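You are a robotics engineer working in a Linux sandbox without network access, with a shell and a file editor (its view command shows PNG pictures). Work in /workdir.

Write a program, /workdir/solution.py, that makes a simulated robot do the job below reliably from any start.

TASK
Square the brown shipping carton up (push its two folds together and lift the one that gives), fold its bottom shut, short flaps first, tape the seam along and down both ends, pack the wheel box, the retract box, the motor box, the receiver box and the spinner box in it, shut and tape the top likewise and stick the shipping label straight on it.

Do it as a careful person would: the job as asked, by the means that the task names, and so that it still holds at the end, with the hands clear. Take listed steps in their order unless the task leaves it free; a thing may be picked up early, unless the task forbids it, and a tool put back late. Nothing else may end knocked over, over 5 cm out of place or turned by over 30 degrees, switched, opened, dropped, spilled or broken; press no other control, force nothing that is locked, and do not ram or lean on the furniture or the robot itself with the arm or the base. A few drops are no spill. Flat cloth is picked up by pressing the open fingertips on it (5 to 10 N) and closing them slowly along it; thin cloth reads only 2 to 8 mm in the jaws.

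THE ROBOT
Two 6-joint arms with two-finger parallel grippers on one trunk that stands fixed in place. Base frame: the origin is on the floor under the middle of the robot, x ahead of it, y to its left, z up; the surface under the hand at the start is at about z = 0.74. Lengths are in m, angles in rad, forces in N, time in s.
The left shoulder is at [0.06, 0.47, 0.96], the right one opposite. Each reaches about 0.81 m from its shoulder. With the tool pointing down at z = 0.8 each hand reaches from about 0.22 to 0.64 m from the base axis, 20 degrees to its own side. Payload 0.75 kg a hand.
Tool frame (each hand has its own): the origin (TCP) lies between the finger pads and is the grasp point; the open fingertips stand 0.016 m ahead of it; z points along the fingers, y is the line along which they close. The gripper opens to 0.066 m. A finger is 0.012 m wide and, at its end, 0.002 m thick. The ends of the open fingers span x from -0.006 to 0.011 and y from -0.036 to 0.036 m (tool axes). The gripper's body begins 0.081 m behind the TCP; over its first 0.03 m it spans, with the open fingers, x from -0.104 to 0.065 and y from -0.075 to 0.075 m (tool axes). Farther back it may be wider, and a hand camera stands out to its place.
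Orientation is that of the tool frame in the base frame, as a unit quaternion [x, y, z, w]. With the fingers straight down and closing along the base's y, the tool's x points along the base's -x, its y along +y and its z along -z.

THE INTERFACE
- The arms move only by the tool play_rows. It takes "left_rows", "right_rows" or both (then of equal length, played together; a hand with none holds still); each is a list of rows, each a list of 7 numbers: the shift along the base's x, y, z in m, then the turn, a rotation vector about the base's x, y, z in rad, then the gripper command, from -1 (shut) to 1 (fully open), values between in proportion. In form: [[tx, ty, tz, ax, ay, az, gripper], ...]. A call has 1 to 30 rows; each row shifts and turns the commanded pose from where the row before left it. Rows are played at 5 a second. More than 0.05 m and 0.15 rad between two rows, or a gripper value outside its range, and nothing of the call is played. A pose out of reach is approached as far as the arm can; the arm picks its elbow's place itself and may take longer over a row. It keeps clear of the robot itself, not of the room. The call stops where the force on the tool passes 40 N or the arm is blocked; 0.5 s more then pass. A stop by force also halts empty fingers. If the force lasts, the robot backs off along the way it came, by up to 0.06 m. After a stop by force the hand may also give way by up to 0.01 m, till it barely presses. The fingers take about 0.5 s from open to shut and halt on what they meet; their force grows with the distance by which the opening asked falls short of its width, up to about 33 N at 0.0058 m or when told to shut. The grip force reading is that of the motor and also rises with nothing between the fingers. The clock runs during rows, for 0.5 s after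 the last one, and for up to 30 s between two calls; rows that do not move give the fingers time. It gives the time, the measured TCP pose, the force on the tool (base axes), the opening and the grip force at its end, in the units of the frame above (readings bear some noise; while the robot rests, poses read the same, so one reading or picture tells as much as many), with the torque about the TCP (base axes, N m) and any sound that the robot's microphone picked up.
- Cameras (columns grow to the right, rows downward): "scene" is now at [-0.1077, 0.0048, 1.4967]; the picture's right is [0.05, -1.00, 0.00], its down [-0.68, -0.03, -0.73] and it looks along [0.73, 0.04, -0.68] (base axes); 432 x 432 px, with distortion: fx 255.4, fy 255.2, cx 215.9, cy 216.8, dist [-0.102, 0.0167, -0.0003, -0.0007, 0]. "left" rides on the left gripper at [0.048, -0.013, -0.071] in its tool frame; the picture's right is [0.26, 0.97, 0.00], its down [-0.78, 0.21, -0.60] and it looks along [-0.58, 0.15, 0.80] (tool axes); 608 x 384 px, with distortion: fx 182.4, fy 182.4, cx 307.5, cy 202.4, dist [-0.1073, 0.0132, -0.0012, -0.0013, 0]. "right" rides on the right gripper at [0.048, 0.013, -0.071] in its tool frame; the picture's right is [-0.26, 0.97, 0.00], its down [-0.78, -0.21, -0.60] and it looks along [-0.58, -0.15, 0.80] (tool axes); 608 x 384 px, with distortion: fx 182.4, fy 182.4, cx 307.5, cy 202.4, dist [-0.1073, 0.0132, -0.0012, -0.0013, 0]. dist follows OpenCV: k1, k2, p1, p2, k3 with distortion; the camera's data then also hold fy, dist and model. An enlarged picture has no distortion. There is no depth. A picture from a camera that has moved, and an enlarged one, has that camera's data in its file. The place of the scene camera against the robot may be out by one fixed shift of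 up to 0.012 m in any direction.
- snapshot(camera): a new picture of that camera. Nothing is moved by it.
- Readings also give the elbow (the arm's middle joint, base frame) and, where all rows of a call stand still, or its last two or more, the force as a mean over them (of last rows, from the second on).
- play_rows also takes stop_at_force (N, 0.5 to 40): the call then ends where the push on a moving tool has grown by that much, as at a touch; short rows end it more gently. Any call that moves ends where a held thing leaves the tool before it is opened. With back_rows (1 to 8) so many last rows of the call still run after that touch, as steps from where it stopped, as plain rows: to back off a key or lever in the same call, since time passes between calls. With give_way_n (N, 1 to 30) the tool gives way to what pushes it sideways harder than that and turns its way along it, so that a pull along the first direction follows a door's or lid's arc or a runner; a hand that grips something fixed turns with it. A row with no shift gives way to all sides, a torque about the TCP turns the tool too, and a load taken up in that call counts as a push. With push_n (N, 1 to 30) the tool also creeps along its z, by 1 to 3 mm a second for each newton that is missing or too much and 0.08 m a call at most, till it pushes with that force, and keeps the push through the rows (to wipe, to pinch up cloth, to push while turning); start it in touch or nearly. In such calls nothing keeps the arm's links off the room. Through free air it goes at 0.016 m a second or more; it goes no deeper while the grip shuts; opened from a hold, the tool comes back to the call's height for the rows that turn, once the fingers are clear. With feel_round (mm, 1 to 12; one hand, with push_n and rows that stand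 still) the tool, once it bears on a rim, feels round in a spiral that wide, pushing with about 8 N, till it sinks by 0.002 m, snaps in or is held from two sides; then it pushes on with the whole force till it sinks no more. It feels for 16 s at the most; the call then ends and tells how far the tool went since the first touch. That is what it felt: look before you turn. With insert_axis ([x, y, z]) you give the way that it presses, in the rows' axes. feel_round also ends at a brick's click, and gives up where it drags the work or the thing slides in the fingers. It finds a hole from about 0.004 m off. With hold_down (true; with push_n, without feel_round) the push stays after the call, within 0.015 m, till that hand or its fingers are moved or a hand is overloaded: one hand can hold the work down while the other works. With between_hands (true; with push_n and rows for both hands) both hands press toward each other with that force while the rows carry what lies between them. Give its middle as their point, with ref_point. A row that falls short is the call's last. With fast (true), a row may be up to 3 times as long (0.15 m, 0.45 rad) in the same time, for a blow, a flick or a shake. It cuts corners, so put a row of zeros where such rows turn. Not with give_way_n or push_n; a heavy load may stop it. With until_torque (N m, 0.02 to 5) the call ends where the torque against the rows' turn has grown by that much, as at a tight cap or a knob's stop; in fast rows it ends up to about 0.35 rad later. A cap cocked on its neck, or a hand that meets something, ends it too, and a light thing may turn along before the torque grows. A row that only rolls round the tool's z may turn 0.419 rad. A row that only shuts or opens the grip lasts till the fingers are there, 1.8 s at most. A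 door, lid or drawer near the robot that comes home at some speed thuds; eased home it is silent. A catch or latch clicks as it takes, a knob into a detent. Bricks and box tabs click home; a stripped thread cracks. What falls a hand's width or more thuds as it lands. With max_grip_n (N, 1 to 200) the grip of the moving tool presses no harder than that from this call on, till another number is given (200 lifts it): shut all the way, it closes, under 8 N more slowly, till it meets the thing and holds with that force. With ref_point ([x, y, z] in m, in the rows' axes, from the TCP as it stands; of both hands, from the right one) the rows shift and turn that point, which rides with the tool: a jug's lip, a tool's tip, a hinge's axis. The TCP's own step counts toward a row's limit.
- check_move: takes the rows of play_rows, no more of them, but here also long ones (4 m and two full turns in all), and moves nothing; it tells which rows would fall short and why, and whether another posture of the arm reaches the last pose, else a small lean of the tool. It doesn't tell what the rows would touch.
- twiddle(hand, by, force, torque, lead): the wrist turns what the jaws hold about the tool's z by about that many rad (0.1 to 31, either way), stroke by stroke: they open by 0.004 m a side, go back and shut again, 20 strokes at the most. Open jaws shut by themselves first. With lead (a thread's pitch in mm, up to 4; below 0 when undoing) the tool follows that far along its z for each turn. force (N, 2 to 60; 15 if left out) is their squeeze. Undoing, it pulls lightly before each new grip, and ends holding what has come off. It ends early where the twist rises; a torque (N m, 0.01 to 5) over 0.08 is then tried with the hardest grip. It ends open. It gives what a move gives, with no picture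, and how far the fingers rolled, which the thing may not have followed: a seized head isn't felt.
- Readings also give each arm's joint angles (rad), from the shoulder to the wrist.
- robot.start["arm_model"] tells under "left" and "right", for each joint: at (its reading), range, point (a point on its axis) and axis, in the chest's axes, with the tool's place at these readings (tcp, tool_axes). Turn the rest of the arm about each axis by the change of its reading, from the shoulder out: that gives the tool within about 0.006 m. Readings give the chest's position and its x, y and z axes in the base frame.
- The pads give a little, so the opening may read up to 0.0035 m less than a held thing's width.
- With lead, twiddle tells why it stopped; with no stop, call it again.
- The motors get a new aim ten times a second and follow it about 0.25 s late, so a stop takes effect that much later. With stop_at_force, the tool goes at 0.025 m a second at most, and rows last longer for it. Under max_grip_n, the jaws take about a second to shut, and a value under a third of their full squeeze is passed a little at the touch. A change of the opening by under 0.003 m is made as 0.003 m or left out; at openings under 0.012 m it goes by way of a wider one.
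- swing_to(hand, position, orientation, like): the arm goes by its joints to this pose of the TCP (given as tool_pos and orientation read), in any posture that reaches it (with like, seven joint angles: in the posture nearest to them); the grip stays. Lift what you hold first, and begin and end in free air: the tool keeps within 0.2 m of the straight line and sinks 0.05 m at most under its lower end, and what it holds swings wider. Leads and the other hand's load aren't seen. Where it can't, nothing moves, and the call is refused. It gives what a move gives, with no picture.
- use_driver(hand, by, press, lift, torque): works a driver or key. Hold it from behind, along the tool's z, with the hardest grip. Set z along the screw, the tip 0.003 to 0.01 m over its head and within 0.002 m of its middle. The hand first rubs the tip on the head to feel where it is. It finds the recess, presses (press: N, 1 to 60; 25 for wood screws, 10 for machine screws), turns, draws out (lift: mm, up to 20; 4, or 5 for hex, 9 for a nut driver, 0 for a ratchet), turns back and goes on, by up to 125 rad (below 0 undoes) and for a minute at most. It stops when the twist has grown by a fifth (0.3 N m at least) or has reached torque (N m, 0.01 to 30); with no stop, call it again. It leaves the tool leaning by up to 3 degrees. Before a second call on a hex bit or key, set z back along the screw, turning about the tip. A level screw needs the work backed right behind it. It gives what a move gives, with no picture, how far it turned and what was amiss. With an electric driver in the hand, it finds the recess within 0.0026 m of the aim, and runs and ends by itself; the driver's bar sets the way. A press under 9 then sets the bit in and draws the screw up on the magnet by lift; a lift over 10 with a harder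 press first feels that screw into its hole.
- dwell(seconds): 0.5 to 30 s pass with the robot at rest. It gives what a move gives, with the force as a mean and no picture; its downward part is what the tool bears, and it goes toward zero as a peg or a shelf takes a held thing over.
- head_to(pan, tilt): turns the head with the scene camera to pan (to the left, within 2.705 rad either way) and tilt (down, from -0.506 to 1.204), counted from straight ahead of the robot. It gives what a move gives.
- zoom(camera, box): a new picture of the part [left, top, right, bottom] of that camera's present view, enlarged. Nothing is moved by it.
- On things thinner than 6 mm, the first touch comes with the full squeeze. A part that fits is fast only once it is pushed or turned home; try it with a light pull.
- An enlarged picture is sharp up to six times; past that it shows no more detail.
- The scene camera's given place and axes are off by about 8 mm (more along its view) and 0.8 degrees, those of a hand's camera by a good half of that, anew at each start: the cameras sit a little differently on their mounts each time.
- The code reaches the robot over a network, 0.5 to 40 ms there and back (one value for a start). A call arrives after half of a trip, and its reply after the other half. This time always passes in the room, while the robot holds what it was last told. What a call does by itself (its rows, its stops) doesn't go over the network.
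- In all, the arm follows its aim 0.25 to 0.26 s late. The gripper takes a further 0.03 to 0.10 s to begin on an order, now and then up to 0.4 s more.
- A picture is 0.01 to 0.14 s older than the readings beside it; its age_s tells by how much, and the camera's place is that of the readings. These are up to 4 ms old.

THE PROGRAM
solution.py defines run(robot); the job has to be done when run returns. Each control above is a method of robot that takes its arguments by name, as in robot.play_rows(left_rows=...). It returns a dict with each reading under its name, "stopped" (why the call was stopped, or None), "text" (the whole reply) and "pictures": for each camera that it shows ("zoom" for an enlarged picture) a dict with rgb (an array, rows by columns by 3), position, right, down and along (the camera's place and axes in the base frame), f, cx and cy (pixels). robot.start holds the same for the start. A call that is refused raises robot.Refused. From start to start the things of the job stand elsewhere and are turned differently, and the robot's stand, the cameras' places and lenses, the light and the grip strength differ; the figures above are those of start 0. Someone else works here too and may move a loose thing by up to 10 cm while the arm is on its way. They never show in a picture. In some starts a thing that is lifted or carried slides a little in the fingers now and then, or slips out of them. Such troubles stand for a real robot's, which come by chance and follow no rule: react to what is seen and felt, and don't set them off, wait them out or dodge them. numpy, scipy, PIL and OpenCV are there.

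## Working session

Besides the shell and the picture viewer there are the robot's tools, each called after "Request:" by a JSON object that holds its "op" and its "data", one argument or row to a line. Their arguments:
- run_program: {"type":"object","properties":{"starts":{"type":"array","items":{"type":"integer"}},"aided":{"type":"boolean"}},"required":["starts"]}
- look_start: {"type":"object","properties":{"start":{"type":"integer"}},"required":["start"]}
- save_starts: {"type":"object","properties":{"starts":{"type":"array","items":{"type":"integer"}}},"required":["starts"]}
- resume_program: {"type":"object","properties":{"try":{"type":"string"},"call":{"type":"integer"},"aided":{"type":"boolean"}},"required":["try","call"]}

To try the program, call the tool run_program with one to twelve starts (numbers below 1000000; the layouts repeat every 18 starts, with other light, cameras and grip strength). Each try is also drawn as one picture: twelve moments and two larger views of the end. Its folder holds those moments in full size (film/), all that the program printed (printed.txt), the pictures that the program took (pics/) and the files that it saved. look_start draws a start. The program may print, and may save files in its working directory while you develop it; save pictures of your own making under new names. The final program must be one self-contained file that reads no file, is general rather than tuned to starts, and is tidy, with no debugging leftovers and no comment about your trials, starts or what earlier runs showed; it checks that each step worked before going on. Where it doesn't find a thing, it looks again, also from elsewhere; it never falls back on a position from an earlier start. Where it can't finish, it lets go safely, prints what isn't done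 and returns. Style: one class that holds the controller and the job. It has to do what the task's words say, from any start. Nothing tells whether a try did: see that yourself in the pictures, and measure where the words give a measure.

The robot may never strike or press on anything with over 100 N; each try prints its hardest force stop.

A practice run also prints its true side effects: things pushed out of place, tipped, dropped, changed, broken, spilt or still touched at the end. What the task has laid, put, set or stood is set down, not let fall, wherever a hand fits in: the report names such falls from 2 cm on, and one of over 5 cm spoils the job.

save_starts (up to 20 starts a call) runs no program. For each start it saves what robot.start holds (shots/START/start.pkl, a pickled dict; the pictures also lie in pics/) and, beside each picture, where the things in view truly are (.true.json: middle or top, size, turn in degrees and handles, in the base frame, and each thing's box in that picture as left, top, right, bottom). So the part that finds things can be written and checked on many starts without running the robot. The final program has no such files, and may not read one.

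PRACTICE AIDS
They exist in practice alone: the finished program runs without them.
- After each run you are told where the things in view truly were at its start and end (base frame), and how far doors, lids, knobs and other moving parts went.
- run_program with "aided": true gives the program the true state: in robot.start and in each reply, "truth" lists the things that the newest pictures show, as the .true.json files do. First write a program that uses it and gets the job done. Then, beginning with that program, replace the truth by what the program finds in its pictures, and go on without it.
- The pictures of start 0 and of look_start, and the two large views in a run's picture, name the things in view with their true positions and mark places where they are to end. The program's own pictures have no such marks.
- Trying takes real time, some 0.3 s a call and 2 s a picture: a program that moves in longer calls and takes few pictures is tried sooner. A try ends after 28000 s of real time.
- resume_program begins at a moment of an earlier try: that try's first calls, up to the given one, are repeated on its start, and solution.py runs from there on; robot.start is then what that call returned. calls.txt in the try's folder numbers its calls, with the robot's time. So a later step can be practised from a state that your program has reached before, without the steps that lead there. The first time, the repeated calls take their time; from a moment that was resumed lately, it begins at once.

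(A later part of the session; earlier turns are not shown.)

```bash
cd /workdir && cat src/g_pack.py src/h_label.py
```

```text
    # The boxes

    def fit_box(self, name, view, guesses, spread):
        """Place, turn and height of a box's middle."""
        return self.locate(box_layers(name), [view], lambda x: flat_pose(*x), guesses, spread)

    def find_box(self, name):
        """Look for a box on the table, from more and more sides."""
        level = TABLE + BOXES[name][2] / 2
        for camera, outlook in (('scene', None), ('right', None), ('right', 4), ('right', 0), ('scene', 0)):
            if outlook is not None:
                self.travel(right=shifted(forward('right', OUTLOOKS[outlook]), Z * 0.05))
            spots = self.patches(self.look(camera), name, level, 0.03)
            for x, y in [spot for spot in spots if np.linalg.norm(spot - shoulder('right')[:2]) < 0.8][:5]:
                guesses = [vec(x, y, yaw, level) for yaw in range(0, 180, 30)]
                place, quality = self.fit_box(name, self.look(camera, vec(x, y, level), 0.2), guesses, vec(0.015, 0.015, 12, 0.0001))
                if quality > 0.65:
                    return place
        raise RuntimeError(f'the {name} box is not found')

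    def box_grasp(self, name, place):
        """The turn from the box's way to the hand's, and the hand's pose on the box when so turned.

        The hand leans towards the shoulder as much as the reach asks for, or away from it if the wrist would be straight.
        """
        size, behind = BOXES[name], STOWAGE[name][1]
        home = bearing(shoulder('right')[:2] - place[:2])
        askew = wrap(place[2] - home, 90 if size[0] < 0.058 else 180)
        for yaw in (home + askew, home + 180 + np.copysign(max(abs(askew), 14), askew)):
            box = flat_pose(*place[:2], yaw, place[3])
            for lean in range(STOWAGE[name][3][1] - 4, 29):
                grasp = vec(behind, 0, max(0.024, size[2] - 0.012) - size[2] / 2), leaning(X * lean, x=X)
                if stretch('right', compose(box, grasp)) < 0.56:
                    break
            postures = [inverse('right', shifted(compose(box, grasp), Z * rise)) for rise in np.linspace(0, 0.15, 4)]
            if all(q is None or q[4] > 0.22 for q in postures):
                break
        return yaw - place[2], grasp

    def close_in(self, name, place, hand, *rises):
        """Lower the hand towards the pose that the function gives, looking on the way; the box's place, if it has stayed."""
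        self.travel(right=shifted(hand(place), Z * 0.11))
        for rise in rises:
            self.glide(right=shifted(hand(place), Z * rise))
            self.settle('right', within=0.0015)
            seen, quality = self.fit_box(name, self.look('right'), [place], vec(0.008, 0.008, 6, 0.002))
            if quality < 0.5 or np.linalg.norm((seen - place)[:2]) > 0.018:
                return None
            place = seen
        return place

    def draw_box(self, name, place):
        """Draw a box that is out of reach nearer, the pad of one finger on its top and the other finger before it."""
        def tip(place, rise=0.0, back=0.0):
            edge = 0.5 / np.abs(way @ turn(Z, place[2]) / BOXES[name]).max()
            spot = vec(*place[:2], TABLE + BOXES[name][2] + rise) + way * (edge - inset + back)
            return tip_at(spot, leaning(way * (lean - 150 * back), y=-way), 0.003, opening / 2)

        home = (shoulder('right') - place[[0, 1, 3]]) * vec(1, 1, 0)
        way, lean = unit(home), np.interp(np.linalg.norm(home), [0.65, 0.775], [17, 54])
        opening = min((BOXES[name][2] - 0.001) / sin(lean), 0.055)
        inset = opening * cos(lean) / 2
        self.jaws['right'] = opening / 0.033 - 1
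        if (place := self.close_in(name, place, tip, 0.05)) is not None:
            self.glide(0.015, right=tip(place, 0.008))
            self.settle('right', within=0.003, tries=1)
            self.glide(0.01, {'right': -Z * 3}, right=tip(place))
            if self.miss('right')[2] < 0.009:
                self.glide(0.008, {'right': way * 2 - Z * 3}, right=tip(place, 0, 0.045))

    def grip_box(self, name, place, turned, grasp):
        """Grip a box; gives its pose in the hand, if it is there."""
        def hand(place):
            return compose(flat_pose(*place + vec(0, 0, turned, 0)), grasp)

        self.jaws['right'] = 1
        if (place := self.close_in(name, place, hand, 0.06, 0.036)) is None:
            return None
        self.glide(0.01, right=shifted(hand(place), Z * 0.032))
        self.settle('right', within=0.0012)
        self.glide(0.01, right=hand(place))
        self.settle('right', within=0.003, tries=2)
        if np.linalg.norm(self.miss('right')[:3]) < 0.007:
            self.grip(4, right=-1)
            if -0.006 < self.gap('right') - BOXES[name][1] < 0.004:
                self.box_home = hand(place)
                return placed(invert(self.pose('right')), place[[0, 1, 3]]) * vec(1, 0, 1), grasp[1].T
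            self.grip(right=1)
        return None

    def pack_box(self, name):
        for _ in range(8):
            place = self.find_box(name)
            if np.all(np.abs((place[:2] - self.place[:2]) @ turn(Z, self.place[2])[:2, :2]) < (LONG, WIDE)):
                return
            turned, grasp = self.box_grasp(name, place)
            if stretch('right', compose(flat_pose(*place + vec(0, 0, turned, 0)), grasp)) > 0.574:
                self.draw_box(name, place)
            elif held := self.grip_box(name, place, turned, grasp):
                return self.stow_box(name, held)
            self.rise(0.88, 'right')
            self.park('right')
        raise RuntimeError(f'the {name} box cannot be taken')

    def feel_box(self, name, held):
        """How the box sits in the fingers, as the hand camera sees it."""
        def pose_of(x):
            return compose((vec(x[0], 0, x[1]), turn(Y, x[2])), held)

        hand = self.pose('right')
        x, quality = self.locate(box_layers(name), [self.look('right')], lambda x: compose(hand, pose_of(x)),
                                 [np.zeros(3)], vec(0.005, 0.003, 5))
        return pose_of(x) if quality > 0.5 else held

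    def stow_box(self, name, held):
        """Lower the held box into the carton, slide it to its place and let go."""
        def hand(along, lean, level):
            c, d, W = self.axes()
            R = leaning(-d * lean, x=-d)
            corners = placed((np.zeros(3), R @ held[1]), CUBE * BOXES[name])
            return c + d * along + Z * (level - corners[:, 2].min()) - R @ held[0], R

        under, _, sinking, set_down = STOWAGE[name]
        level = TABLE + 2 * BOARD + 0.001
        while under:
            level, under = level + BOXES[under][2], STOWAGE[under][0]
        rim = self.middle()[2] + TALL + BOARD + FLAP
        self.rise(rim + 0.08, 'right')
        self.hover(lambda: {'right': hand(0.0, 28, rim + 0.05)})
        self.glide(right=hand(0.0, 28, rim + 0.025))
        self.settle('right', within=0.003)
        held = self.feel_box(name, held)
        try:
            self.glide(right=[hand(0.0, 28, rim), hand(*sinking, rim - 0.075)])
            self.settle('right')
            self.glide(0.015, right=hand(*sinking, level + 0.02))
            self.settle('right')
        except RuntimeError:
            if self.gap('right') > 0.01:
                raise
            self.grip(right=1)
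            self.glide(0.015, right=hand(*sinking, level + 0.005))
            self.grip(4, right=-1)
        self.glide(0.008, right=[hand(*sinking, level + 0.005), hand(*set_down, level + 0.004), hand(*set_down, level - 0.003)])
        if self.miss('right')[2] > 0.018:
            raise RuntimeError(f'the {name} box does not go into the carton')
        self.grip(right=1)
        self.relax('right')
        self.box_home = None
        self.glide(right=[hand(*set_down, level + 0.03), hand(*sinking, max(level + 0.04, rim - 0.075)), hand(0.0, 28, rim + 0.035)])
        c, d, W = self.axes()
        guess = np.r_[(c + d * set_down[0])[:2], self.place[2], level + BOXES[name][2] / 2]
        quality = self.fit_box(name, self.look('right'), [guess], vec(0.012, 0.008, 6, 0.002))[1]
        self.park('right')
        if quality < 0.0:
            raise RuntimeError(f'the {name} box is not seen in the carton')

    def return_box(self):
        if self.gap('right') > 0.03:
            self.travel(right=shifted(self.box_home, Z * 0.11))
            self.glide(0.015, right=self.box_home)
            self.grip(right=1)
            self.rise(0.88, 'right')
        self.box_home = None

    # The label

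    def fit_label(self, view, guesses, spread):
        return self.locate([(CUBE[None] * LABEL, ['label'])], [view], lambda x: flat_pose(*x), guesses, spread, dark=-1)

    def label_on_feeder(self, camera):
        """The label's pose on its feeder, x away from the robot; None if it is not seen there."""
        for x, y in self.patches(self.look(camera), 'label', LABEL_LEVEL, 0.045)[:6]:
            if np.linalg.norm(vec(x, y) - shoulder('left')[:2]) < 0.7:
                guesses = [vec(x, y, yaw, LABEL_LEVEL) for yaw in (-30, 0, 30)]
                view = self.look(camera, vec(x, y, LABEL_LEVEL), 0.22)
                place, quality = self.fit_label(view, guesses, vec(0.015, 0.015, 12, 0.0001))
                if quality > 0.65:
                    return flat_pose(*place[:2], wrap(place[2], 180), place[3])
        return None

    def find_label(self):
        if lay := self.label_on_feeder('scene') or self.label_on_feeder('left'):
            return lay
        raise RuntimeError('the label is not found')

    def take_label(self):
        """Pinch the end of the label that stands out from the feeder and draw it off."""
        def hand(back, rise=0.0):
            p, R = compose(lay, LABEL_GRASP)
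            return tip_at(p + R @ Z * TIP - R @ Z * back + Z * rise, turn(R @ X, 12) @ R)

        lay = self.find_label()
        self.jaws['left'] = -0.2
        for _ in range(4):
            self.travel(left=hand(0.045, 0.12))
            last, lay = lay, self.find_label()
            if np.linalg.norm(lay[0] - last[0]) < 0.02:
                break
        self.glide(left=hand(0.045))
        self.settle('left')
        self.glide(0.01, left=hand(0))
        self.settle('left')
        self.grip(5, left=-1)
        self.glide(0.01, left=[shifted(hand(0), -lay[1] @ X * back + Z * rise) for back, rise in ((0.1, 0.005), (0.11, 0.04))])
        self.rise(1.0, 'left')

    def label_pose(self, grasp, arc, slope, rise=0.0, back=0.0):
        """The left hand's pose for the label, taut and `arc` degrees up from its far edge's place on the left flap."""
        c, d, W = self.axes()
        free = LABEL[0] - 0.015
        spot = c + d * (LABEL[0] / 2 - free * cos(arc) - back) + W * 0.043 + Z * (self.top() + free * sin(arc) + rise)
        return compose((spot, turn(Z, self.place[2]) @ turn(Y, slope)), shifted(grasp, X * (free - LABEL[0] / 2)))

    def feel_label(self):
        """The hand's pose on the label, as the scene camera sees it."""
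        def pose_of(x):
            pinch = placed(LABEL_GRASP, Z * TIP)
            return compose(invert(LABEL_GRASP), (pinch + vec(*x[:2], 0) - turn(Z, x[2]) @ pinch, turn(Z, x[2])))

        def draw(x):
            return [project(view, placed(compose(hand, pose_of(x)), label_solids(x[3])))]

        hand = self.pose('left')
        view = self.look('scene', placed(hand, Z * 0.05), 0.22)
        likes, guess, spread = [likeness(view, 'label')], vec(0, 0, 0, 16), vec(0.003, 0.003, 4, 3)
        x, quality = fit(draw, overlay(draw, guess, spread, likes)[0], guess, spread, [view], likes, (10, 6, 3))
        if quality < 0.3 and self.label_on_feeder('scene'):
            raise RuntimeError('the label has stayed on its feeder')
        return invert(pose_of(x)) if quality > 0.3 else LABEL_GRASP

    def stick_label(self):
        """Lay the label on the carton, far edge first, let go of it and press it down."""
        def tips(along, rise):
            c, d, W = self.axes()
            return tip_at(c + d * along + W * 0.043 + Z * (self.top() + rise), leaning(-d * 10, x=d), 0.003)

        self.take_label()
        self.hover(lambda: {'left': self.label_pose(LABEL_GRASP, 33, 22, 0.03)})
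        self.settle('left')
        grasp = self.feel_label()
        self.glide(0.006, left=self.label_pose(grasp, 33, 22, 0.015))
        self.settle('left', within=0.0015)
        self.glide(0.006, left=[self.label_pose(grasp, *stage) for stage in ((33, 22), (22, 32), (11, 42, 0, -0.002))])
        self.grip(left=-0.6)
        self.glide(0.005, left=[self.label_pose(grasp, 11, 42, -0.004, back) for back in (0.02, 0.045)])
        self.rise(self.top() + 0.1, 'left')
        self.park('left')
        self.survey()
        self.travel(left=tips(0.04, 0.05))
        for along in (0.042, 0, -0.042):
            self.glide(0.015, left=tips(along, 0.012))
            self.glide(0.008, {'left': -Z * 7}, left=[tips(along, 0)] * 3)
            self.glide(0.015, left=tips(along, 0.02))
        self.rise(self.top() + 0.1, 'left')
        self.park('left')
        self.survey()
        c, d, W = self.axes()
        guess = np.r_[(c + W * 0.043)[:2], self.place[2], self.top()]
        place, quality = self.fit_label(self.look('scene', self.middle(), 0.35), [guess], vec(0.01, 0.01, 6, 0.0001))
        if quality < 0.6 or abs(place[2] - self.place[2]) > 6:
            raise RuntimeError('the label does not lie flat and straight')
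```

```bash
cd /workdir && cat src/e_carton.py
```

```text
    # The carton

    def axes(self):
        """The carton's middle on the floor, the way of its seam and the way to the left of that."""
        return vec(*self.place[:2], 0), heading(self.place[2]), heading(self.place[2] + 90)

    def near(self, x, y, seam, within):
        return np.linalg.norm((self.place[:3] - vec(x, y, seam)) * vec(1, 1, 0.002)) < within

    def insist(self, action, done, failure):
        for _ in range(3):
            if done():
                return
            action()
        if not done():
            raise RuntimeError(failure)

    def hover(self, poses):
        """Bring the hands to the poses that the function gives, anew if the carton has been moved meanwhile."""
        for _ in range(4):
            self.travel(**poses())
            if self.survey(['scene']) < 0.012:
                return
        raise RuntimeError('the carton does not stay in its place')

    def slide_flat(self, goal):
        """Press two fingertips on the flat carton and slide it, the tips trailing."""
        def spots(place):
            return {h: vec(*place[:2], TABLE + 0.01) + heading(place[2]) * 0.13 * SIDE[h] for h in HANDS}

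        def ways():
            return {h: unit(spots(goal)[h] - spots(self.place)[h]) for h in HANDS}

        def tips(place, rise):
            return {h: tip_at(p + Z * rise, leaning(ways()[h] * vec(15, 8, 0), x=-X)) for h, p in spots(place).items()}

        self.jaws.update(left=-1, right=-1)
        self.hover(lambda: tips(self.place, 0.055 + 2 * WIDE * sin(self.place[3])))
        self.glide(0.015, **tips(self.place, 0.008))
        self.settle(*HANDS)
        self.glide(0.01, {h: -Z * 5 for h in HANDS}, **tips(self.place, 0))
        self.glide(0.008, {h: ways()[h] * 5 - Z * 5 for h in HANDS}, **tips(goal, 0))
        self.rise(0.86, *HANDS)
        self.place[:3] = goal
        self.survey(['scene'], shear=10 if self.place[3] > 5 else 0)

    def pop_open(self, height):
        """Push the two folds together at their creases, lift the right one and lead it up till the walls stand square.

        The fingers first sweep the place beside the folds clear and feel for the table there.
        """
        def tips(shear, share=0.0, gap=0.0, rise=0.0):
            c, d, W = self.axes()
            fold = c + d * (LONG + WIDE - 0.11 * share) + W * (0.02 - 0.015 * share) + Z * rise
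            other = fold - d * 2 * (LONG + WIDE * cos(shear)) + Z * (height + 2 * WIDE * (sin(shear) - sin(2)))
            lean, upright = np.interp(shear, [60, 88], [20, 42]), not 0 <= gap <= 0.004
            level = table['left'] + np.interp(shear, [45, 58], [0.003, 0.005])
            return {'left': tip_at(fold + d * (0.003 + gap) + Z * level, leaning(d * (lean - 10 * upright), x=W), 0.003),
                    'right': tip_at(other - d * (0.003 + gap) + Z * table['right'], leaning(-d * (25 - 13 * upright), x=W), 0.003)}

        def squeeze(force, lift, *shears, share=0.0):
            d = self.axes()[1]
            push = {'left': -d * force, 'right': d * force + Z * lift}
            self.glide(0.011, push, **in_step([tips(shear, share) for shear in shears]))

        def gives():
            squeeze(3, 0, 2)
            squeeze(7, 0, 2)
            flat = self.span()
            for shear, force in ((9, 8), (15, 11), (24, 12), (31, 12), (32, 16)):
                if not 2 * (LONG + WIDE) - 0.009 < flat < self.span() + 0.06:
                    return False
                squeeze(force, 2, shear)
                if shear > 30 and flat - 0.06 < self.span() < flat - 0.007:
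                    return True
            return False

        table = dict.fromkeys(HANDS, TABLE)
        self.jaws.update(left=-1, right=-1)
        self.hover(lambda: tips(2, 0, -0.025, 0.07))
        self.glide(0.02, **tips(2, 0, -0.025, 0.017))
        self.glide(0.012, left=tips(2, 0, 0.014, 0.017)['left'], right=tips(2, 0, 0.03, 0.017)['right'])
        self.glide(0.012, **tips(2, 0, 0.014, 0.013))
        self.settle(*HANDS, tries=2)
        onto_table = {h: [tips(2, 0, 0.014, rise)[h]] * 2 for h, rise in zip(HANDS, (-0.006, -0.012))}
        self.glide(0.006, dict.fromkeys(HANDS, -Z * 5), **onto_table)
        table = {h: np.clip(placed(self.pose(h), Z * TIP)[2], TABLE - 0.002, TABLE + 0.0015) for h in HANDS}
        self.relax(*HANDS)
        self.glide(0.008, **in_step([tips(2, 0, 0.014, 0.003), tips(2, 0, 0.003)]))
        self.settle(*HANDS, within=0.0012, tries=3)
        try:
            if gives():
                for shear, force, share in ((45, 8, 0), (58, 6, 0), (58, 5, 1), (75, 5, 1), (90, 4.5, 1)):
                    squeeze(force, 1, shear, share=share)
                squeeze(1.5, 0, 75, 60, 45, 33, share=1)
                self.place += np.r_[-self.axes()[1][:2] * 0.1, 0, 24]
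            else:
                squeeze(2, 0, 2)
        finally:
            self.jaws['right'] = -0.6
            self.glide(0.01, **{h: shifted(self.target(h), self.axes()[1] * 0.025 * SIDE[h] + Z * 0.004) for h in HANDS})
        self.rise(0.95, *HANDS)
        self.park(*HANDS)
        self.survey(shear=20)

    def stand_up(self):
        """Take the lying carton by the flap of its top wall, draw it nearer, tip it up over its far edge and set it down."""
        def grasp(depth, rise):
            c, d, W = self.axes()
            edge = c + W * (half - depth) - d * aside + Z * (TABLE + height + rise)
            return tip_at(edge, turn(d, 40) @ frame(heading(self.place[2] - 65), y=-Z))

        def tipped(angle, rise=0.0):
            x, y, seam = self.place[:3] + (STAND_PLACE - X * (half + height / 2) - self.place[:3]) * min(angle / 55, 1)
            d, W, pitch = heading(seam), heading(seam + 90), max(angle + 6, 40)
            foot = vec(x, y, TABLE - 0.004 + rise) - W * half - d * aside
            hinge = foot + turn(d, angle) @ (W * (2 * half - FLAP) + Z * height)
            return tip_at(hinge + turn(d, pitch) @ W * (FLAP - 0.022), turn(d, pitch) @ frame(heading(seam - 65), y=-Z))

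        half, aside = TALL + BOARD + FLAP, 0.02 * cos(self.place[3])
        self.jaws['right'] = 1
        height = 1.5 * BOARD + 2 * WIDE * sin(self.place[3])
        self.hover(lambda: {'right': grasp(-0.01, 0.1)})
        self.expected = [('on stilts', np.r_[STAND_PLACE, self.place[3]], self.upper, self.lower)]
        self.glide(0.02, right=grasp(0.004, 0.015))
        self.settle('right')
        self.glide(0.015, right=grasp(0.028, -0.004))
        self.jaws['right'] = -1
        self.glide(0.008, right=grasp(0.028, 0.028))
        self.glide(0.02, right=[tipped(angle) for angle in (15, 30, 45, 55, 65, 75)])
        self.glide(0.012, right=[tipped(83, 0.012), tipped(90, 0.022), tipped(90, 0.022)])
        self.glide(0.006, right=tipped(90))
        self.grip(right=0.3)
        self.glide(right=shifted(tipped(90), tipped(90)[1] @ Z * -0.05))
        self.park('right')
        self.tell_apart()

    def twist_square(self):
        """Take the short flaps and bend the walls' creases past square, so that they spring back to square.

        Each short flap is tilted in while its corner with the near long flap is open, lest it catch on that flap's end.
        """
        def grasps(place, radius, **tilts):
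            c, d, u = vec(*place[:2], self.middle()[2] + TALL), heading(place[2]), heading(place[2] + place[3])
            axes = {h: turn(u, -tilts.get(h, 0) * SIDE[h]) for h in HANDS}
            reach = d * LONG - u * 0.01 + np.cross(u, Z) * BOARD / 2
            return {h: tip_at(c + reach * SIDE[h] + axes[h] @ Z * radius, axes[h] @ frame(-Z, x=u)) for h in HANDS}

        self.jaws.update(left=0.3, right=0.3)
        self.hover(lambda: grasps(self.place, 0.113))
        self.settle(*HANDS, within=0.003)
        self.glide(0.015, **grasps(self.place, 0.053))
        self.grip(left=-1, right=-1)
        if min(map(self.gap, HANDS)) > 0.0012:
            stages = ((60, 0, 0), (72, 0, 9), (95, 0, 9), (115, 0, 9), (130, 9, 9), (150, 9, 9), (150, 9, 9), (120, 9, 9), (92, 9, 9))
            self.glide(0.02, **in_step([grasps(np.r_[STAND_PLACE, shear], 0.058, left=a, right=b) for shear, a, b in stages]))
            self.place, self.upper[1::2] = np.r_[STAND_PLACE, 90], 6
            self.grip(left=0.3, right=0.3)
            self.glide(**grasps(self.place, 0.11))
        self.grip(left=0.3, right=0.3)
        self.rise(1.05, *HANDS)
        self.park(*HANDS)
        self.survey(shear=15, flaps=3)

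    def square_up(self):
        flat = vec(FLAT_X, np.clip(placed(self.find_gun(), ROLL)[1] - 0.32, 0.01, 0.06), 90)
        heights = itertools.cycle((0.0091, 0.008, 0.0102))
        for _ in range(14):
            x, y, seam, shear = self.place
            if self.stance == 'on stilts':
                if shear > 82:
                    return
                self.twist_square()
            elif shear > 18 and 0.435 < x < 0.52 and -0.14 < y < 0.02 and abs(seam - 90) < 20:
                self.stand_up()
            elif shear < 18 and self.near(*flat, 0.015):
                self.pop_open(next(heights))
            else:
                self.slide_flat(flat)
        raise RuntimeError('the carton does not open and stand square')

    def on_flap(self, index, angle, radius, gap):
        """A point that is `gap` off the outer face of an upper flap at this angle."""
        c, d, W = self.axes()
        out, hinge = (-W, d, W, -d)[index], self.middle()[2] + TALL + BOARD * (index % 2 == 0)
        return (c + out * ((WIDE, LONG)[index % 2] - radius * sin(angle) + gap * cos(angle))
                + Z * (hinge + radius * cos(angle) + gap * sin(angle)))

    def start_short_flaps(self):
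        """Fold the short flaps part way with the pad of one open finger each: the walls shear under a push that can slide."""
        def pads(angle, gap=0.004, radius=0.06):
            c, d, W = self.axes()
            lean = np.interp(angle, [10, 65], [4, 28])
            return {h: tip_at(self.on_flap(2 - side, angle, radius, gap), leaning(d * side * lean, x=W), 0.003, 0.02 * side)
                    for h, side in SIDE.items()}

        self.jaws.update(left=0.2, right=0.2)
        self.hover(lambda: pads(0, 0.014, 0.11))
        self.settle(*HANDS, within=0.003)
        self.glide(0.02, **pads(0, 0.014))
        self.glide(0.01, **in_step([pads(angle) for angle in range(5, 76, 10)]))
        self.glide(**in_step([pads(55), pads(35, 0.012), pads(30, 0.04, 0.11)]))
        self.upper[1::2] = 35
        self.park(*HANDS)
        self.survey(shear=10, flaps=6)

    def short_flap_tips(self, angle, gap=0.004, radius=0.06):
        lean = np.interp(angle, [130, 150, 170], [20, 0, -15])
        radius = radius if angle <= 130 else 0.045
        outs = {h: self.axes()[1] * SIDE[h] for h in HANDS}
        return {h: tip_at(self.on_flap(2 - SIDE[h], angle, radius, gap), leaning(out * lean, x=-out), 0.008)
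                for h, out in outs.items()}

    def fold_short_flaps(self):
        """Bend both short flaps far into the carton, so that they spring back no farther than to level."""
        tips = self.short_flap_tips
        self.jaws.update(left=-1, right=-1)
        self.hover(lambda: tips(20, 0.045, 0.08))
        self.glide(0.02, **tips(25, 0.02))
        self.settle(*HANDS, within=0.003)
        self.glide(**in_step([tips(angle) for angle in range(30, 131, 10)]))
        self.glide(0.008, **in_step([tips(angle) for angle in (140, 150, 160, 170, 170)]))
        if max(np.linalg.norm(self.miss(h)[:3]) for h in HANDS) > 0.025:
            raise RuntimeError('the short flaps do not fold in')
        self.glide(0.02, **in_step([tips(150), tips(125)]))
        self.rise(self.middle()[2] + 0.17, *HANDS)
        self.upper[1::2] = 95
        self.park(*HANDS)
        self.survey(flaps=3)

    def carry(self, goal):
        """Move the open carton by its left long flap."""
        def grasp(place, rise):
            d, W, out = heading(place[2]), heading(place[2] + 90), -self.upper[2]
            spot = vec(*place[:2], top + rise) + W * (WIDE + BOARD / 2 + (FLAP - 0.015) * sin(out))
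            return tip_at(spot, leaning(d * 12, x=d))

        top = self.middle()[2] + TALL + BOARD + FLAP
        self.jaws['left'] = 0.2
        self.hover(lambda: {'left': grasp(self.place, 0.03)})
        self.settle('left', within=0.003)
        self.glide(left=grasp(self.place, -0.03))
        self.grip(left=-1)
        self.glide(left=[grasp(self.place[:3] + (goal - self.place[:3]) * t, 0.012) for t in (0, 0.33, 0.66, 1)])
        self.place[:3] = goal
        self.glide(0.012, left=grasp(self.place, -0.028))
        self.grip(left=0.2)
        self.rise(top + 0.05, 'left')
        self.park('left')
        self.survey(flaps=3)

    def long_flap_tips(self, angle, gap=0.004, radius=0.057):
        c, d, W = self.axes()
        return {'left': tip_at(self.on_flap(2, angle, radius, gap), leaning(W * (33 if self.stance == 'upright' else 38), x=-d), 0.003),
                'right': tip_at(self.on_flap(0, angle, radius, gap), leaning(-W * 30 - d * 18, y=d), 0.003)}

    def flare_long_flaps(self):
        """Bend the long flaps outward to make room for the hand."""
        def tips(angle, gap=-0.005, radius=0.068):
            return self.long_flap_tips(angle, gap, radius)

        self.jaws.update(left=-1, right=-1)
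        self.hover(lambda: tips(-25, -0.03, 0.13))
        self.glide(**tips(0, -0.022, 0.1))
        self.settle(*HANDS, within=0.003)
        self.glide(0.015, **in_step([tips(0, -0.018)] + [tips(-angle) for angle in range(0, 51, 10)]))
        self.glide(**in_step([tips(-25, -0.02), tips(-25, -0.03, 0.13)]))
        self.upper[::2] = -15
        self.park(*HANDS)
        self.survey(flaps=8)

    def fold_long_flaps(self, *hands):
        def tips(angle, *where):
            return {h: self.long_flap_tips(angle, *where)[h] for h in hands}

        start = min(self.upper[::2].min(), 0)
        self.glide(**tips(start, 0.014))
        self.settle(*hands)
        self.creep(0.005, **in_step([tips(angle) for angle in np.linspace(start, 20, 4)]))
        self.creep(0.01, **in_step([tips(angle) for angle in range(30, 81, 10)]))
        self.relax(*hands)
        self.glide(0.01, dict.fromkeys(hands, -Z * 9), **in_step([tips(90), tips(95), tips(95)]))

    def leave_long_flaps(self):
        self.relax(*HANDS)
        way_out = [self.long_flap_tips(angle, 0.015) for angle in range(90, 29, -10)] + [self.long_flap_tips(20, 0.04, 0.12)]
        self.glide(**in_step(way_out))
        self.upper[:] = 48, 90, 48, 90
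        self.park(*HANDS)
        self.survey(flaps=10)

    def crease_long_flaps(self):
        self.jaws.update(left=-1, right=-1)
        self.hover(lambda: self.long_flap_tips(0, 0.035, 0.115))
        self.fold_long_flaps(*HANDS)
        self.leave_long_flaps()

    def fold_top(self):
        """The boxes leave the far short flap no room to be bent in, so it is held down till a long flap lies on it."""
        def far(angle, gap=0.004, radius=0.06):
            c, d, W = self.axes()
            return tip_at(self.on_flap(1, angle, radius, gap) + W * 0.035, leaning(d * 20 + W * 8, x=-W), 0.003)

        def tips(angle, *where):
            return {'left': far(min(angle, 93), *where), 'right': self.short_flap_tips(angle, *where)['right']}

        if self.upper[::2].max() > 30:
            return self.crease_long_flaps()
        self.jaws.update(left=-1, right=-1)
        self.hover(lambda: tips(0, 0.025, 0.11))
        self.glide(0.02, **tips(0, 0.02))
        self.settle(*HANDS, within=0.003)
        self.glide(**in_step([tips(angle) for angle in range(0, 101, 10)]))
        self.glide(0.01, {'left': -Z * 8}, left=[far(93)] * 2)
        self.glide(0.008, right=[tips(angle)['right'] for angle in (110, 120, 130, 140)])
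        self.glide(0.008, {'right': -self.axes()[1] * 5}, right=[tips(angle)['right'] for angle in (150, 160, 170, 170)])
        if np.linalg.norm(self.miss('right')[:3]) > 0.05:
            raise RuntimeError('the near short flap does not fold in')
        self.glide(0.02, right=[tips(angle)['right'] for angle in (150, 125)])
        for hand, angle in (('right', self.upper[0]), ('left', self.upper[2])):
            outside = self.long_flap_tips(angle, 0.03, 0.115)[hand]
            self.rise(self.top() + 0.14, hand)
            self.travel(**{hand: shifted(outside, Z * 0.04)})
            self.glide(**{hand: outside})
            self.fold_long_flaps(hand)
        self.leave_long_flaps()

    def seam_hold(self, rise, lean=36, askew=52):
        c, d, W = self.axes()
        way = heading(self.place[2] - 180 + askew)
        return tip_at(c + d * 0.033 + Z * (self.top() + rise), leaning(way * lean, x=way), 0.011)

    def top(self):
        return self.middle()[2] + TALL + 2 * BOARD

    def hold_long_flaps(self):
        """Push the creased long flaps shut, one finger of the right hand on each, leaning so far that the tips slide."""
        self.jaws['right'] = 1
        for _ in range(3):
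            self.hover(lambda: {'right': self.seam_hold(0.08, 42, 10)})
            self.settle('right')
            self.glide(0.01, right=self.seam_hold(0.04, 42, 10))
            self.glide(0.01, {'right': -Z * 7}, right=self.seam_hold(0.02, 42, 10))
            self.glide(0.01, {'right': -Z * 14}, right=[self.seam_hold(0, 42, 10)] * 2 + [self.seam_hold(0)] * 2)
            if self.miss('right')[2] < 0.008:
                self.upper[:] = 90
                self.survey(['scene'], flaps=3)
                return
            self.rise(self.top() + 0.08, 'right')
            self.park('right')
            self.survey(flaps=10)
        raise RuntimeError('the long flaps do not shut')

    def roll_over(self):
        """Hold the carton by two opposite corners, each between the pads of a hand, and roll it about that diagonal."""
        def tips(place, z, roll, lean, gap=0.0):
            axes = turn(Z, place[2] + DIAGONAL) @ turn(X, roll) @ turn(Z, 45 - DIAGONAL)
            out, across, up = axes.T
            corner = axes @ turn(Z, -45) @ vec(LONG + BOARD, WIDE + BOARD, 0) + out * (gap - 0.017)
            return {h: tip_at(vec(*place[:2], z) + corner * side,
                              frame(-out * side * cos(lean) - up * sin(lean), y=across * side), 0.003) for h, side in SIDE.items()}

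        def squeeze(place, *stages, force=13, shift=0.03):
            push = {h: -heading(place[2] + DIAGONAL) * force * SIDE[h] for h in HANDS}
            self.glide(shift, push, **in_step([tips(place, *stage) for stage in stages]))
            return self.span() > 0.24

        self.jaws.update(left=0.2, right=0.2)
        self.hover(lambda: {h: shifted(pose, Z * 0.11) for h, pose in tips(self.place, 0.86, 0, 45, 0.035).items()})
        self.glide(**tips(self.place, 0.86, 0, 45, 0.022))
        squeeze(self.place, (0.86, 0, 45), force=2, shift=0.01)
        squeeze(self.place, (0.86, 0, 45), (0.86, 0, 45))
        self.grip(4, most=8, left=-1, right=-1)
        self.expected = [(self.stance, np.r_[TURN_PLACE, self.place[3]], self.upper, self.lower),
                         ('upright', np.r_[TURN_PLACE + Z * 2 * DIAGONAL, 180 - self.place[3]], self.lower, self.upper)]
        squeeze(self.place, (0.9, 0, 45), shift=0.015)
        for z, *turned in ([(0.97, 0, lean) for lean in (45, 30, 15)] + [(0.97, -roll, 0) for roll in range(0, 181, 30)]
                           + [(z, -180, lean) for z, lean in ((0.93, -12), (0.89, -25), (0.86, -38), (0.835, -38), (0.808, -38))]):
            if not squeeze(TURN_PLACE, (z, *turned), shift=0.03 if z > 0.81 else 0.006):
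                break
        self.jaws.update(left=1, right=1)
        self.relax(*HANDS)
        way_out = (z + 0.007, 0), (z + 0.007, 0), (z + 0.03, 0.04), (1.0, 0.04)
        self.glide(**in_step([tips(TURN_PLACE, level, *turned, gap) for level, gap in way_out]))
        self.grip(1, left=1, right=1)
        self.park(*HANDS)
        self.tell_apart()

    def turn_over(self):
        self.insist(self.roll_over, lambda: self.stance == 'upright', 'the carton is not turned over')
```

```bash
cd /workdir && for s in 48 49 54; do echo == $s; grep -n 'SAVED 1[4-9]\|Trouble\|stopped\|thud\|leant' runs/100_start$s/printed.txt | cut -c1-170 | head -14; done; cat dev/lg.py | head -20
```

```text
== 48
9:  <65 play_rows> stopped in row 1 (right hand): the arm was blocked; the commanded pose is now the measured one
10:Trouble: a move was cut short (stopped in row 1 (right hand): the arm was blocked; the commanded pose is now the measured one).
16:  <113 play_rows> stopped in row 6 (left hand): the force on the tool passed its limit at 40 N (the readings are from after the stop); the commanded pose is now the me
17:Trouble: a move was cut short (stopped in row 6 (left hand): the force on the tool passed its limit at 40 N (the readings are from after the stop); the commanded pose 
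54:  <348 play_rows> stopped in row 1 (left hand): the force on the tool passed its limit at 40 N (the readings are from after the stop); the commanded pose is now the me
55:Trouble: a move was cut short (stopped in row 1 (left hand): the force on the tool passed its limit at 40 N (the readings are from after the stop); the commanded pose 
60:  <407 play_rows> stopped in row 2 (right hand): the force on the tool passed its limit at 40 N (the readings are from after the stop); the commanded pose is now the m
61:Trouble: a move was cut short (stopped in row 2 (right hand): the force on the tool passed its limit at 40 N (the readings are from after the stop); the commanded pose
75:SAVED 14stow 483 t 592
133:Trouble: the retract box cannot be taken.
195:Trouble: the retract box cannot be taken.
259:Trouble: the retract box cannot be taken.
320:Trouble: the retract box cannot be taken.
== 49
54:SAVED 14flare 317 t 405
67:SAVED 15stow 398 t 502
74:SAVED 16stow 434 t 540
81:SAVED 17stow 465 t 571
88:  <489 play_rows> stopped in row 1 (right hand): the force on the tool passed its limit at 40 N (the readings are from after the stop); the commanded pose is now the m
89:Trouble: a move was cut short (stopped in row 1 (right hand): the force on the tool passed its limit at 40 N (the readings are from after the stop); the commanded pose
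96:Trouble: the receiver box is not found.
104:  <548 play_rows> stopped in row 2 (right hand): the force on the tool passed its limit at 46 N (the readings are from after the stop); the commanded pose is now the 
105:Trouble: a move was cut short (stopped in row 2 (right hand): the force on the tool passed its limit at 46 N (the readings are from after the stop); the commanded pos
112:Trouble: the receiver box is not found.
== 54
56:SAVED 14flare 319 t 416
63:SAVED 15stow 356 t 454
72:SAVED 16stow 402 t 510
79:SAVED 17stow 431 t 541
86:SAVED 18stow 459 t 578
93:SAVED 19stow 501 t 619
96:Trouble: the carton is not seen in the shape that it should have.
98:Trouble: the right hand cannot reach [0.155 0.164 0.964].
100:Trouble: the right hand cannot reach [0.155 0.162 0.964].
102:Trouble: the right hand cannot reach [0.155 0.164 0.964].
exec(open('/workdir/src/a_geometry.py').read())
import pickle,sys,glob
run,a,b=sys.argv[1],int(sys.argv[2]),int(sys.argv[3])
st=sorted(glob.glob(f'/workdir/runs/{sys.argv[4] if len(sys.argv)>4 else run}/*.state'))
if st: bias=pickle.load(open(st[0],'rb'))['bias']
else:
    l=[l for l in open(f'/workdir/runs/{run}/printed.txt') if l.startswith('calib')][-1].split('|')
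    bias={h:np.array(eval(l[i+1]))/1e3 for i,h in enumerate(HANDS)}
I=lambda v,k=1:','.join(f'{x*k:.0f}' for x in v)
for n,aim,goal,r in pickle.load(open(f'/workdir/runs/{run}/log2.pkl','rb')):
    if a<=n<=b:
        o=str(n)
        for h in HANDS:
            p,R=forward(h,np.delete(r[h+'_joint angles'],2)+bias[h]); g,G=forward(h,goal[h]); tip=p+R[:,2]*TIP
            o+=f" | {h[0]} {I(tip,1e3)} e {I(tip-g-G[:,2]*TIP,1e3)} r {I(np.degrees(rotvec_of(R@G.T)))} F {I(r[h+'_contact_force'])} g{r[h+'_finger_gap']*1e3:.0f}"
        print(o)
```

```bash
cd /workdir && sed -n '1,22p;50,84p' runs/100_start48/printed.txt | cut -c1-190
```

```text
   [4] f1 see1 q0.79 340,35,90,2 u -0,-0,0,0: fbf=0 in 290,105,828 yaw 90
   [32] f2 see1 q0.78 340,35,90,2 u -0,-0,0,0: fbf=0 in 290,105,828 yaw 90
calib 0.95 341,17,90,2 | -11,3,-11,44,-14,16 | -11,-4,1,-2,-2,4 | 5,-7,-7,-10,-1,-9  in 290,105,828 yaw 90
SAVED 01calibrate 33 t 28
   [38] f7 see1 q0.99 341,16,90,2 u -0,-0,0,0: fbf=0 in 290,105,828 yaw 90
   [46] f8 see1 q0.97 449,16,90,2 u 0,-0,-0,0: fbf=0 in 400,105,828 yaw 90
SAVED 02slide 46 t 48
   [48] f9 see1 q0.97 449,15,89,2 u 0,-0,-0,0: fbf=0 in 400,105,828 yaw 90
  <65 play_rows> stopped in row 1 (right hand): the arm was blocked; the commanded pose is now the measured one
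Trouble: a move was cut short (stopped in row 1 (right hand): the arm was blocked; the commanded pose is now the measured one).
   [78] f11 see3 q0.95 436,2,98,2 u 0,0,-0,-0: fbf=-0 true 431,6,747 yaw 99
   [83] f13 see1 q0.98 435,2,98,2 u 0,0,-0,-0: fbf=-0 in 374,83,829 yaw 99
   [92] f14 see1 q0.95 447,33,86,2 u 0,0,-0,-0: fbf=0 in 404,125,828 yaw 86
SAVED 03slide 92 t 93
   [94] f15 see1 q0.96 448,33,86,2 u 0,0,-0,-0: fbf=0 in 404,125,828 yaw 86
  <113 play_rows> stopped in row 6 (left hand): the force on the tool passed its limit at 40 N (the readings are from after the stop); the commanded pose is now the measured one
Trouble: a move was cut short (stopped in row 6 (left hand): the force on the tool passed its limit at 40 N (the readings are from after the stop); the commanded pose is now the measured one
   [126] f17 see3 q0.90 450,18,85,11 u 0,0,-0,-0: fbf=0 lw=11 true 445,22,760 yaw 85
   [131] f19 see1 q0.90 450,18,85,11 u 0,0,-0,-0: fbf=0 lw=11 in 407,109,828 yaw 85
   [159] f20 see3 q0.88 460,-88,85,27 u 0,0,-0,-0: in 416,-5,828 yaw 85
SAVED 04pop 159 t 170
   [161] f21 see1 q0.96 460,-88,85,27 u 0,0,-0,-0: fbf=0 lw=27 true 454,-84,782 yaw 85
  <323 play_rows> heard: rip
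  <326 play_rows> heard: rip
  <328 play_rows> heard: rip
  <341 play_rows> heard: snap
  <348 play_rows> stopped in row 1 (left hand): the force on the tool passed its limit at 40 N (the readings are from after the stop); the commanded pose is now the measured one
Trouble: a move was cut short (stopped in row 1 (left hand): the force on the tool passed its limit at 40 N (the readings are from after the stop); the commanded pose is now the measured one
   [380] f53 see3 q0.88 377,69,41,93 u 88,87,88,90: kbf=90 fbf=90 lbf=90 lw=92 in 368,71,921 yaw 40
   tape far ###########...... ok [True]
   tape near #########........ ok [True]
   [386] f54 see1 q0.86 377,69,40,93 u 88,87,88,90: kbf=90 fbf=90 lbf=90 lw=92 rbf=90 true 371,73,876 yaw 40
  <407 play_rows> stopped in row 2 (right hand): the force on the tool passed its limit at 40 N (the readings are from after the stop); the commanded pose is now the measured one
Trouble: a move was cut short (stopped in row 2 (right hand): the force on the tool passed its limit at 40 N (the readings are from after the stop); the commanded pose is now the measured on
   [419] f64 see3 q0.87 364,20,119,87 u 2,-1,3,2: lbf=90 lw=92 true 360,24,792 yaw 117
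   [421] f65 see1 q0.97 363,20,119,87 u 1,-1,3,2: kbf=90 lbf=90 lw=92 true 360,24,792 yaw 117
   [433] f66 see3 q0.90 375,59,41,88 u 2,1,1,3: lbf=90 lw=92 in 369,61,748 yaw 41
SAVED 12carry 433 t 533
   [435] f67 see1 q0.91 375,60,41,88 u 2,1,1,3: kbf=90 fbf=90 lbf=90 lw=92 true 372,64,792 yaw 41
   [445] f68 see3 q0.76 375,60,41,88 u -17,0,-17,4: ktf=-16 ftf=-17 lbf=90 lw=92 in 370,61,748 yaw 41
SAVED 13flare 445 t 551
   f69 wheel scene q0.99 err 4,-3 -0 z -0
   f70 wheel right q0.93 err 3,-4 -0 z -1
   f71 wheel right q0.99 err 4,-4 0 z -0
   [466] f72 see1 q0.88 375,60,41,88 u -16,1,-17,4: ktf=-16 ftf=-17 lw=92 rbf=90 true 372,64,792 yaw 41
   f74 wheel right q0.82 err 8,-3 0 z 3
[483] stowed wheel 421,109,762 yaw 40.0 tilt 0 | s,w 66,7 age 0 g 66 hand 329,-379,1058 e -1,1,-2 T 0,0,0,0,0,0
SAVED 14stow 483 t 592
   f75 retract scene q0.96 err 3,-2 -1 z -0
   f76 retract right q1.00 err 4,-1 -0 z 0
  <490 play_rows> right hand OOR: row 1 (row 1: the arm would meet the robot's body; short by 0.014 m and 0.017 rad)
  <491 play_rows> right hand OOR: row 1 (row 1: the arm would meet the robot's body; short by 0.007 m and 0.07 rad)
   f77 retract right q0.00 err 4,-1 -0 z 0
   f78 retract scene q0.96 err 3,-2 -1 z -0
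   f79 retract right q1.00 err 3,-1 -0 z 0
  <507 play_rows> right hand OOR: row 1 (row 1: the arm would meet the robot's body; short by 0.013 m and 0.017 rad)
  <508 play_rows> right hand OOR: row 1 (row 1: the arm would meet the robot's body; short by 0.017 m and 0.105 rad)
```

View /workdir/runs/100_start48/film.png

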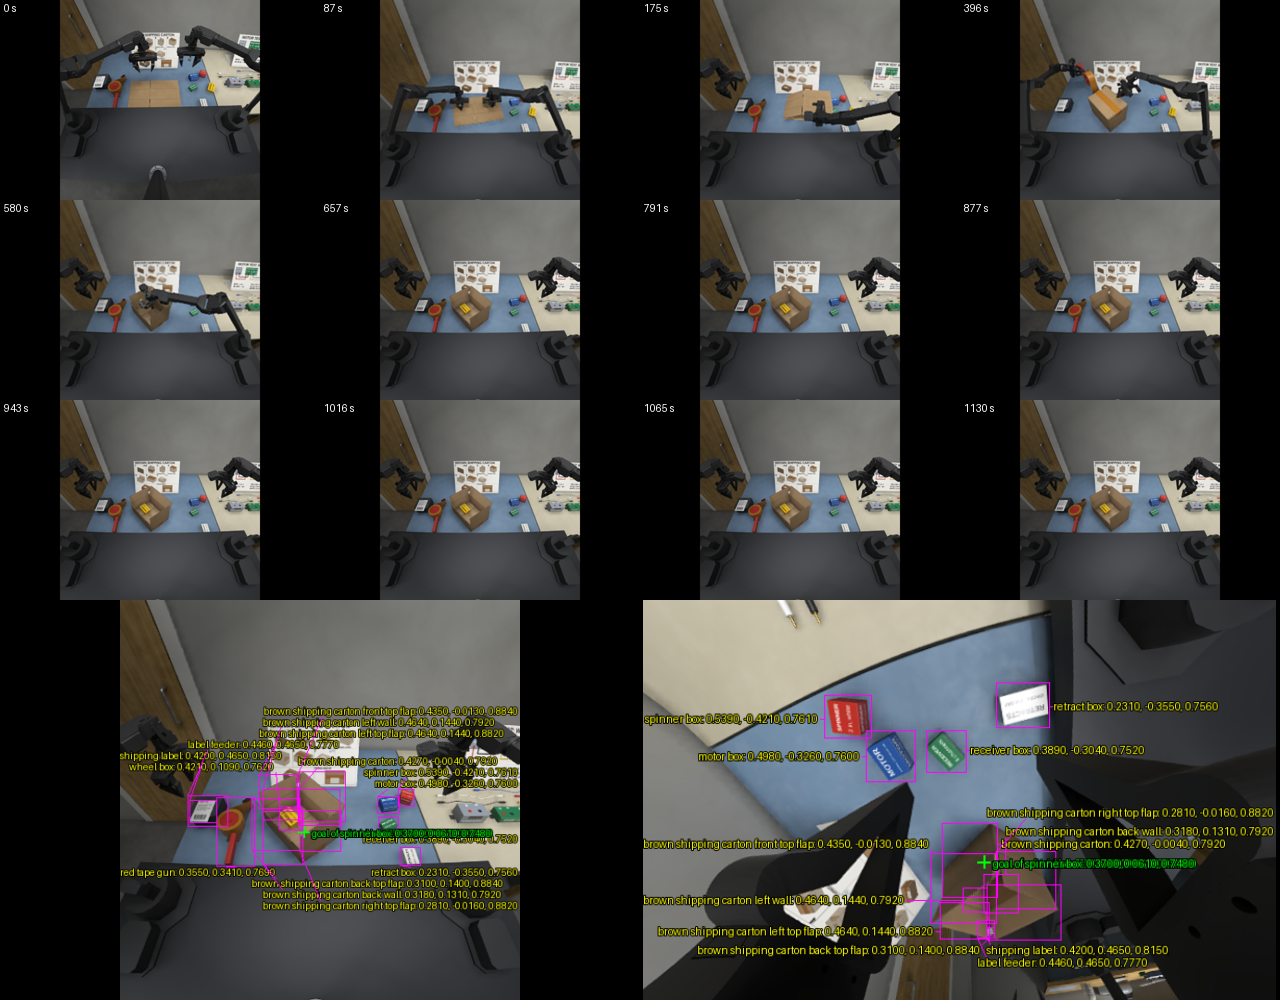

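```bash
cd /workdir && python dev/lg.py 100_start48 56 66; echo; python dev/lg.py 100_start48 106 114; echo;  python dev/lg.py 100_start48 344 349 | cut -d'|' -f1,2; echo; python dev/lg.py 100_start48 402 408
```

```text
56 | l 430,228,741 e -6,1,-2 r -0,1,0 F -6,2,3 g0 | r 424,-196,748 e -4,-1,-2 r -0,1,-0 F -3,-1,2 g0
57 | l 436,227,744 e 1,1,0 r 0,-0,-0 F -2,2,-0 g0 | r 427,-194,750 e -1,1,-0 r 0,0,-0 F -5,-2,0 g0
58 | l 437,227,744 e 1,0,1 r 0,-0,-0 F -4,2,0 g0 | r 428,-194,750 e -0,1,0 r 0,0,-0 F -3,-1,0 g0
59 | l 433,220,744 e -2,-4,0 r -0,-0,-0 F -5,5,4 g0 | r 427,-191,748 e -2,1,-2 r -0,-0,0 F -8,-8,4 g0
60 | l 433,220,743 e -2,-3,-1 r -0,0,-1 F 2,6,-1 g0 | r 427,-190,748 e -1,2,-2 r -0,-0,1 F 7,-6,-4 g0
61 | l 433,221,743 e -2,-3,-1 r 0,0,-1 F -0,10,2 g0 | r 427,-189,768 e -2,1,-2 r -0,0,1 F -1,-10,-6 g0
62 | l 434,222,743 e -1,-2,-0 r 0,0,-0 F -2,16,-0 g0 | r 431,-187,787 e 2,-1,-1 r -0,-0,0 F -1,-16,-5 g0
63 | l 433,222,742 e -2,-2,-1 r 0,-0,-1 F 5,16,-0 g0 | r 434,-184,813 e 5,-6,-0 r -0,-1,0 F -1,-20,-3 g0
64 | l 433,223,742 e -2,-1,-1 r 0,0,-1 F 2,17,0 g0 | r 441,-179,834 e 11,-11,2 r -0,-1,-1 F -1,-21,-1 g0
65 | l 434,222,743 e -2,-1,0 r 0,0,-0 F -2,0,1 g0 | r 442,-178,835 e 13,-12,1 r -0,-1,-1 F 2,1,-1 g0
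66 | l 432,245,746 e -2,-2,-1 r -0,0,-0 F 8,-5,-6 g0 | r 441,-203,837 e -0,1,-2 r -0,0,0 F 7,5,-5 g13

106 | l 444,239,741 e -2,-2,-2 r 0,0,-0 F -0,8,-3 g0 | r 411,-171,750 e -4,2,-1 r 0,0,0 F -5,-11,3 g0
107 | l 443,239,741 e -3,-3,-2 r 0,0,-1 F -0,11,-1 g0 | r 412,-170,770 e -3,2,-1 r -0,0,0 F -1,-11,-5 g0
108 | l 443,239,741 e -3,-3,-2 r 0,0,-0 F 1,15,-1 g0 | r 411,-165,788 e -4,2,0 r 0,-0,0 F -1,-14,-4 g0
109 | l 443,239,741 e -3,-3,-2 r 0,0,-1 F -2,16,-0 g0 | r 415,-155,818 e -1,4,5 r 1,-1,0 F -4,-18,0 g0
110 | l 444,239,741 e -3,-2,-2 r 0,0,-1 F 1,17,0 g0 | r 417,-141,843 e 1,8,11 r 1,-2,0 F -3,-17,4 g0
111 | l 444,239,742 e -3,-3,-2 r 0,0,-0 F 2,8,-0 g0 | r 417,-114,874 e -1,10,10 r 2,-1,0 F -1,-8,1 g0
112 | l 442,237,741 e -4,-4,-4 r 0,0,-1 F 4,4,-3 g0 | r 417,-86,895 e -3,8,6 r 1,-1,0 F -6,-10,3 g0
113 | l 449,216,741 e -4,85,-4 r 1,1,1 F 3,-4,2 g0 | r 416,-121,892 e -12,83,3 r 1,-0,1 F -7,-7,0 g0
114 | l 449,244,742 e -1,3,-3 r 0,0,-0 F 8,-3,-6 g0 | r 412,-139,894 e -2,7,-2 r -0,0,1 F 8,6,-2 g13

344 | l 294,319,1057 e 1,1,-5 r 0,1,0 F -4,2,-6 g22 
345 | l 387,317,761 e -0,4,-4 r 0,0,1 F 2,-1,-0 g22 
346 | l 392,314,760 e 5,1,7 r -0,-2,0 F -11,6,30 g22 
347 | l 393,313,759 e 6,0,6 r -0,-1,0 F -10,9,35 g22 
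348 | l 393,314,759 e 6,1,6 r -0,-1,1 F -0,-1,1 g22 
349 | l 393,314,758 e 0,-0,-0 r 0,0,-0 F -0,-2,0 g42 

402 | l 384,148,923 e -10,-7,-10 r 1,1,-2 F 3,14,-6 g34 | r 362,-113,926 e -3,1,-7 r -0,1,1 F -2,-15,-8 g40
403 | l 383,148,882 e -11,-6,-11 r 1,1,-2 F 3,13,-6 g34 | r 362,-113,886 e -4,1,-7 r 0,1,1 F -7,-19,2 g40
404 | l 382,150,851 e -13,-3,-11 r 1,2,-2 F 1,16,-5 g34 | r 359,-112,855 e -7,1,-7 r 0,2,1 F -7,-20,2 g40
405 | l 383,150,829 e -11,-3,-9 r 1,1,-2 F 0,18,3 g34 | r 362,-112,830 e -4,1,-7 r 0,1,1 F 1,-16,2 g40
406 | l 386,151,809 e -8,-2,-2 r -0,1,-1 F -4,22,13 g34 | r 364,-110,812 e -2,3,2 r 2,0,1 F -3,-20,10 g42
407 | l 382,145,808 e -23,-47,-195 r -0,1,-2 F 3,-0,-1 g66 | r 357,-104,812 e 2,48,-191 r 2,0,2 F 0,2,2 g66
408 | l 382,145,808 e -0,0,-0 r -0,-0,-0 F 2,-0,-1 g66 | r 357,-105,811 e 0,-1,-1 r -0,0,-0 F 1,-1,-0 g66
```

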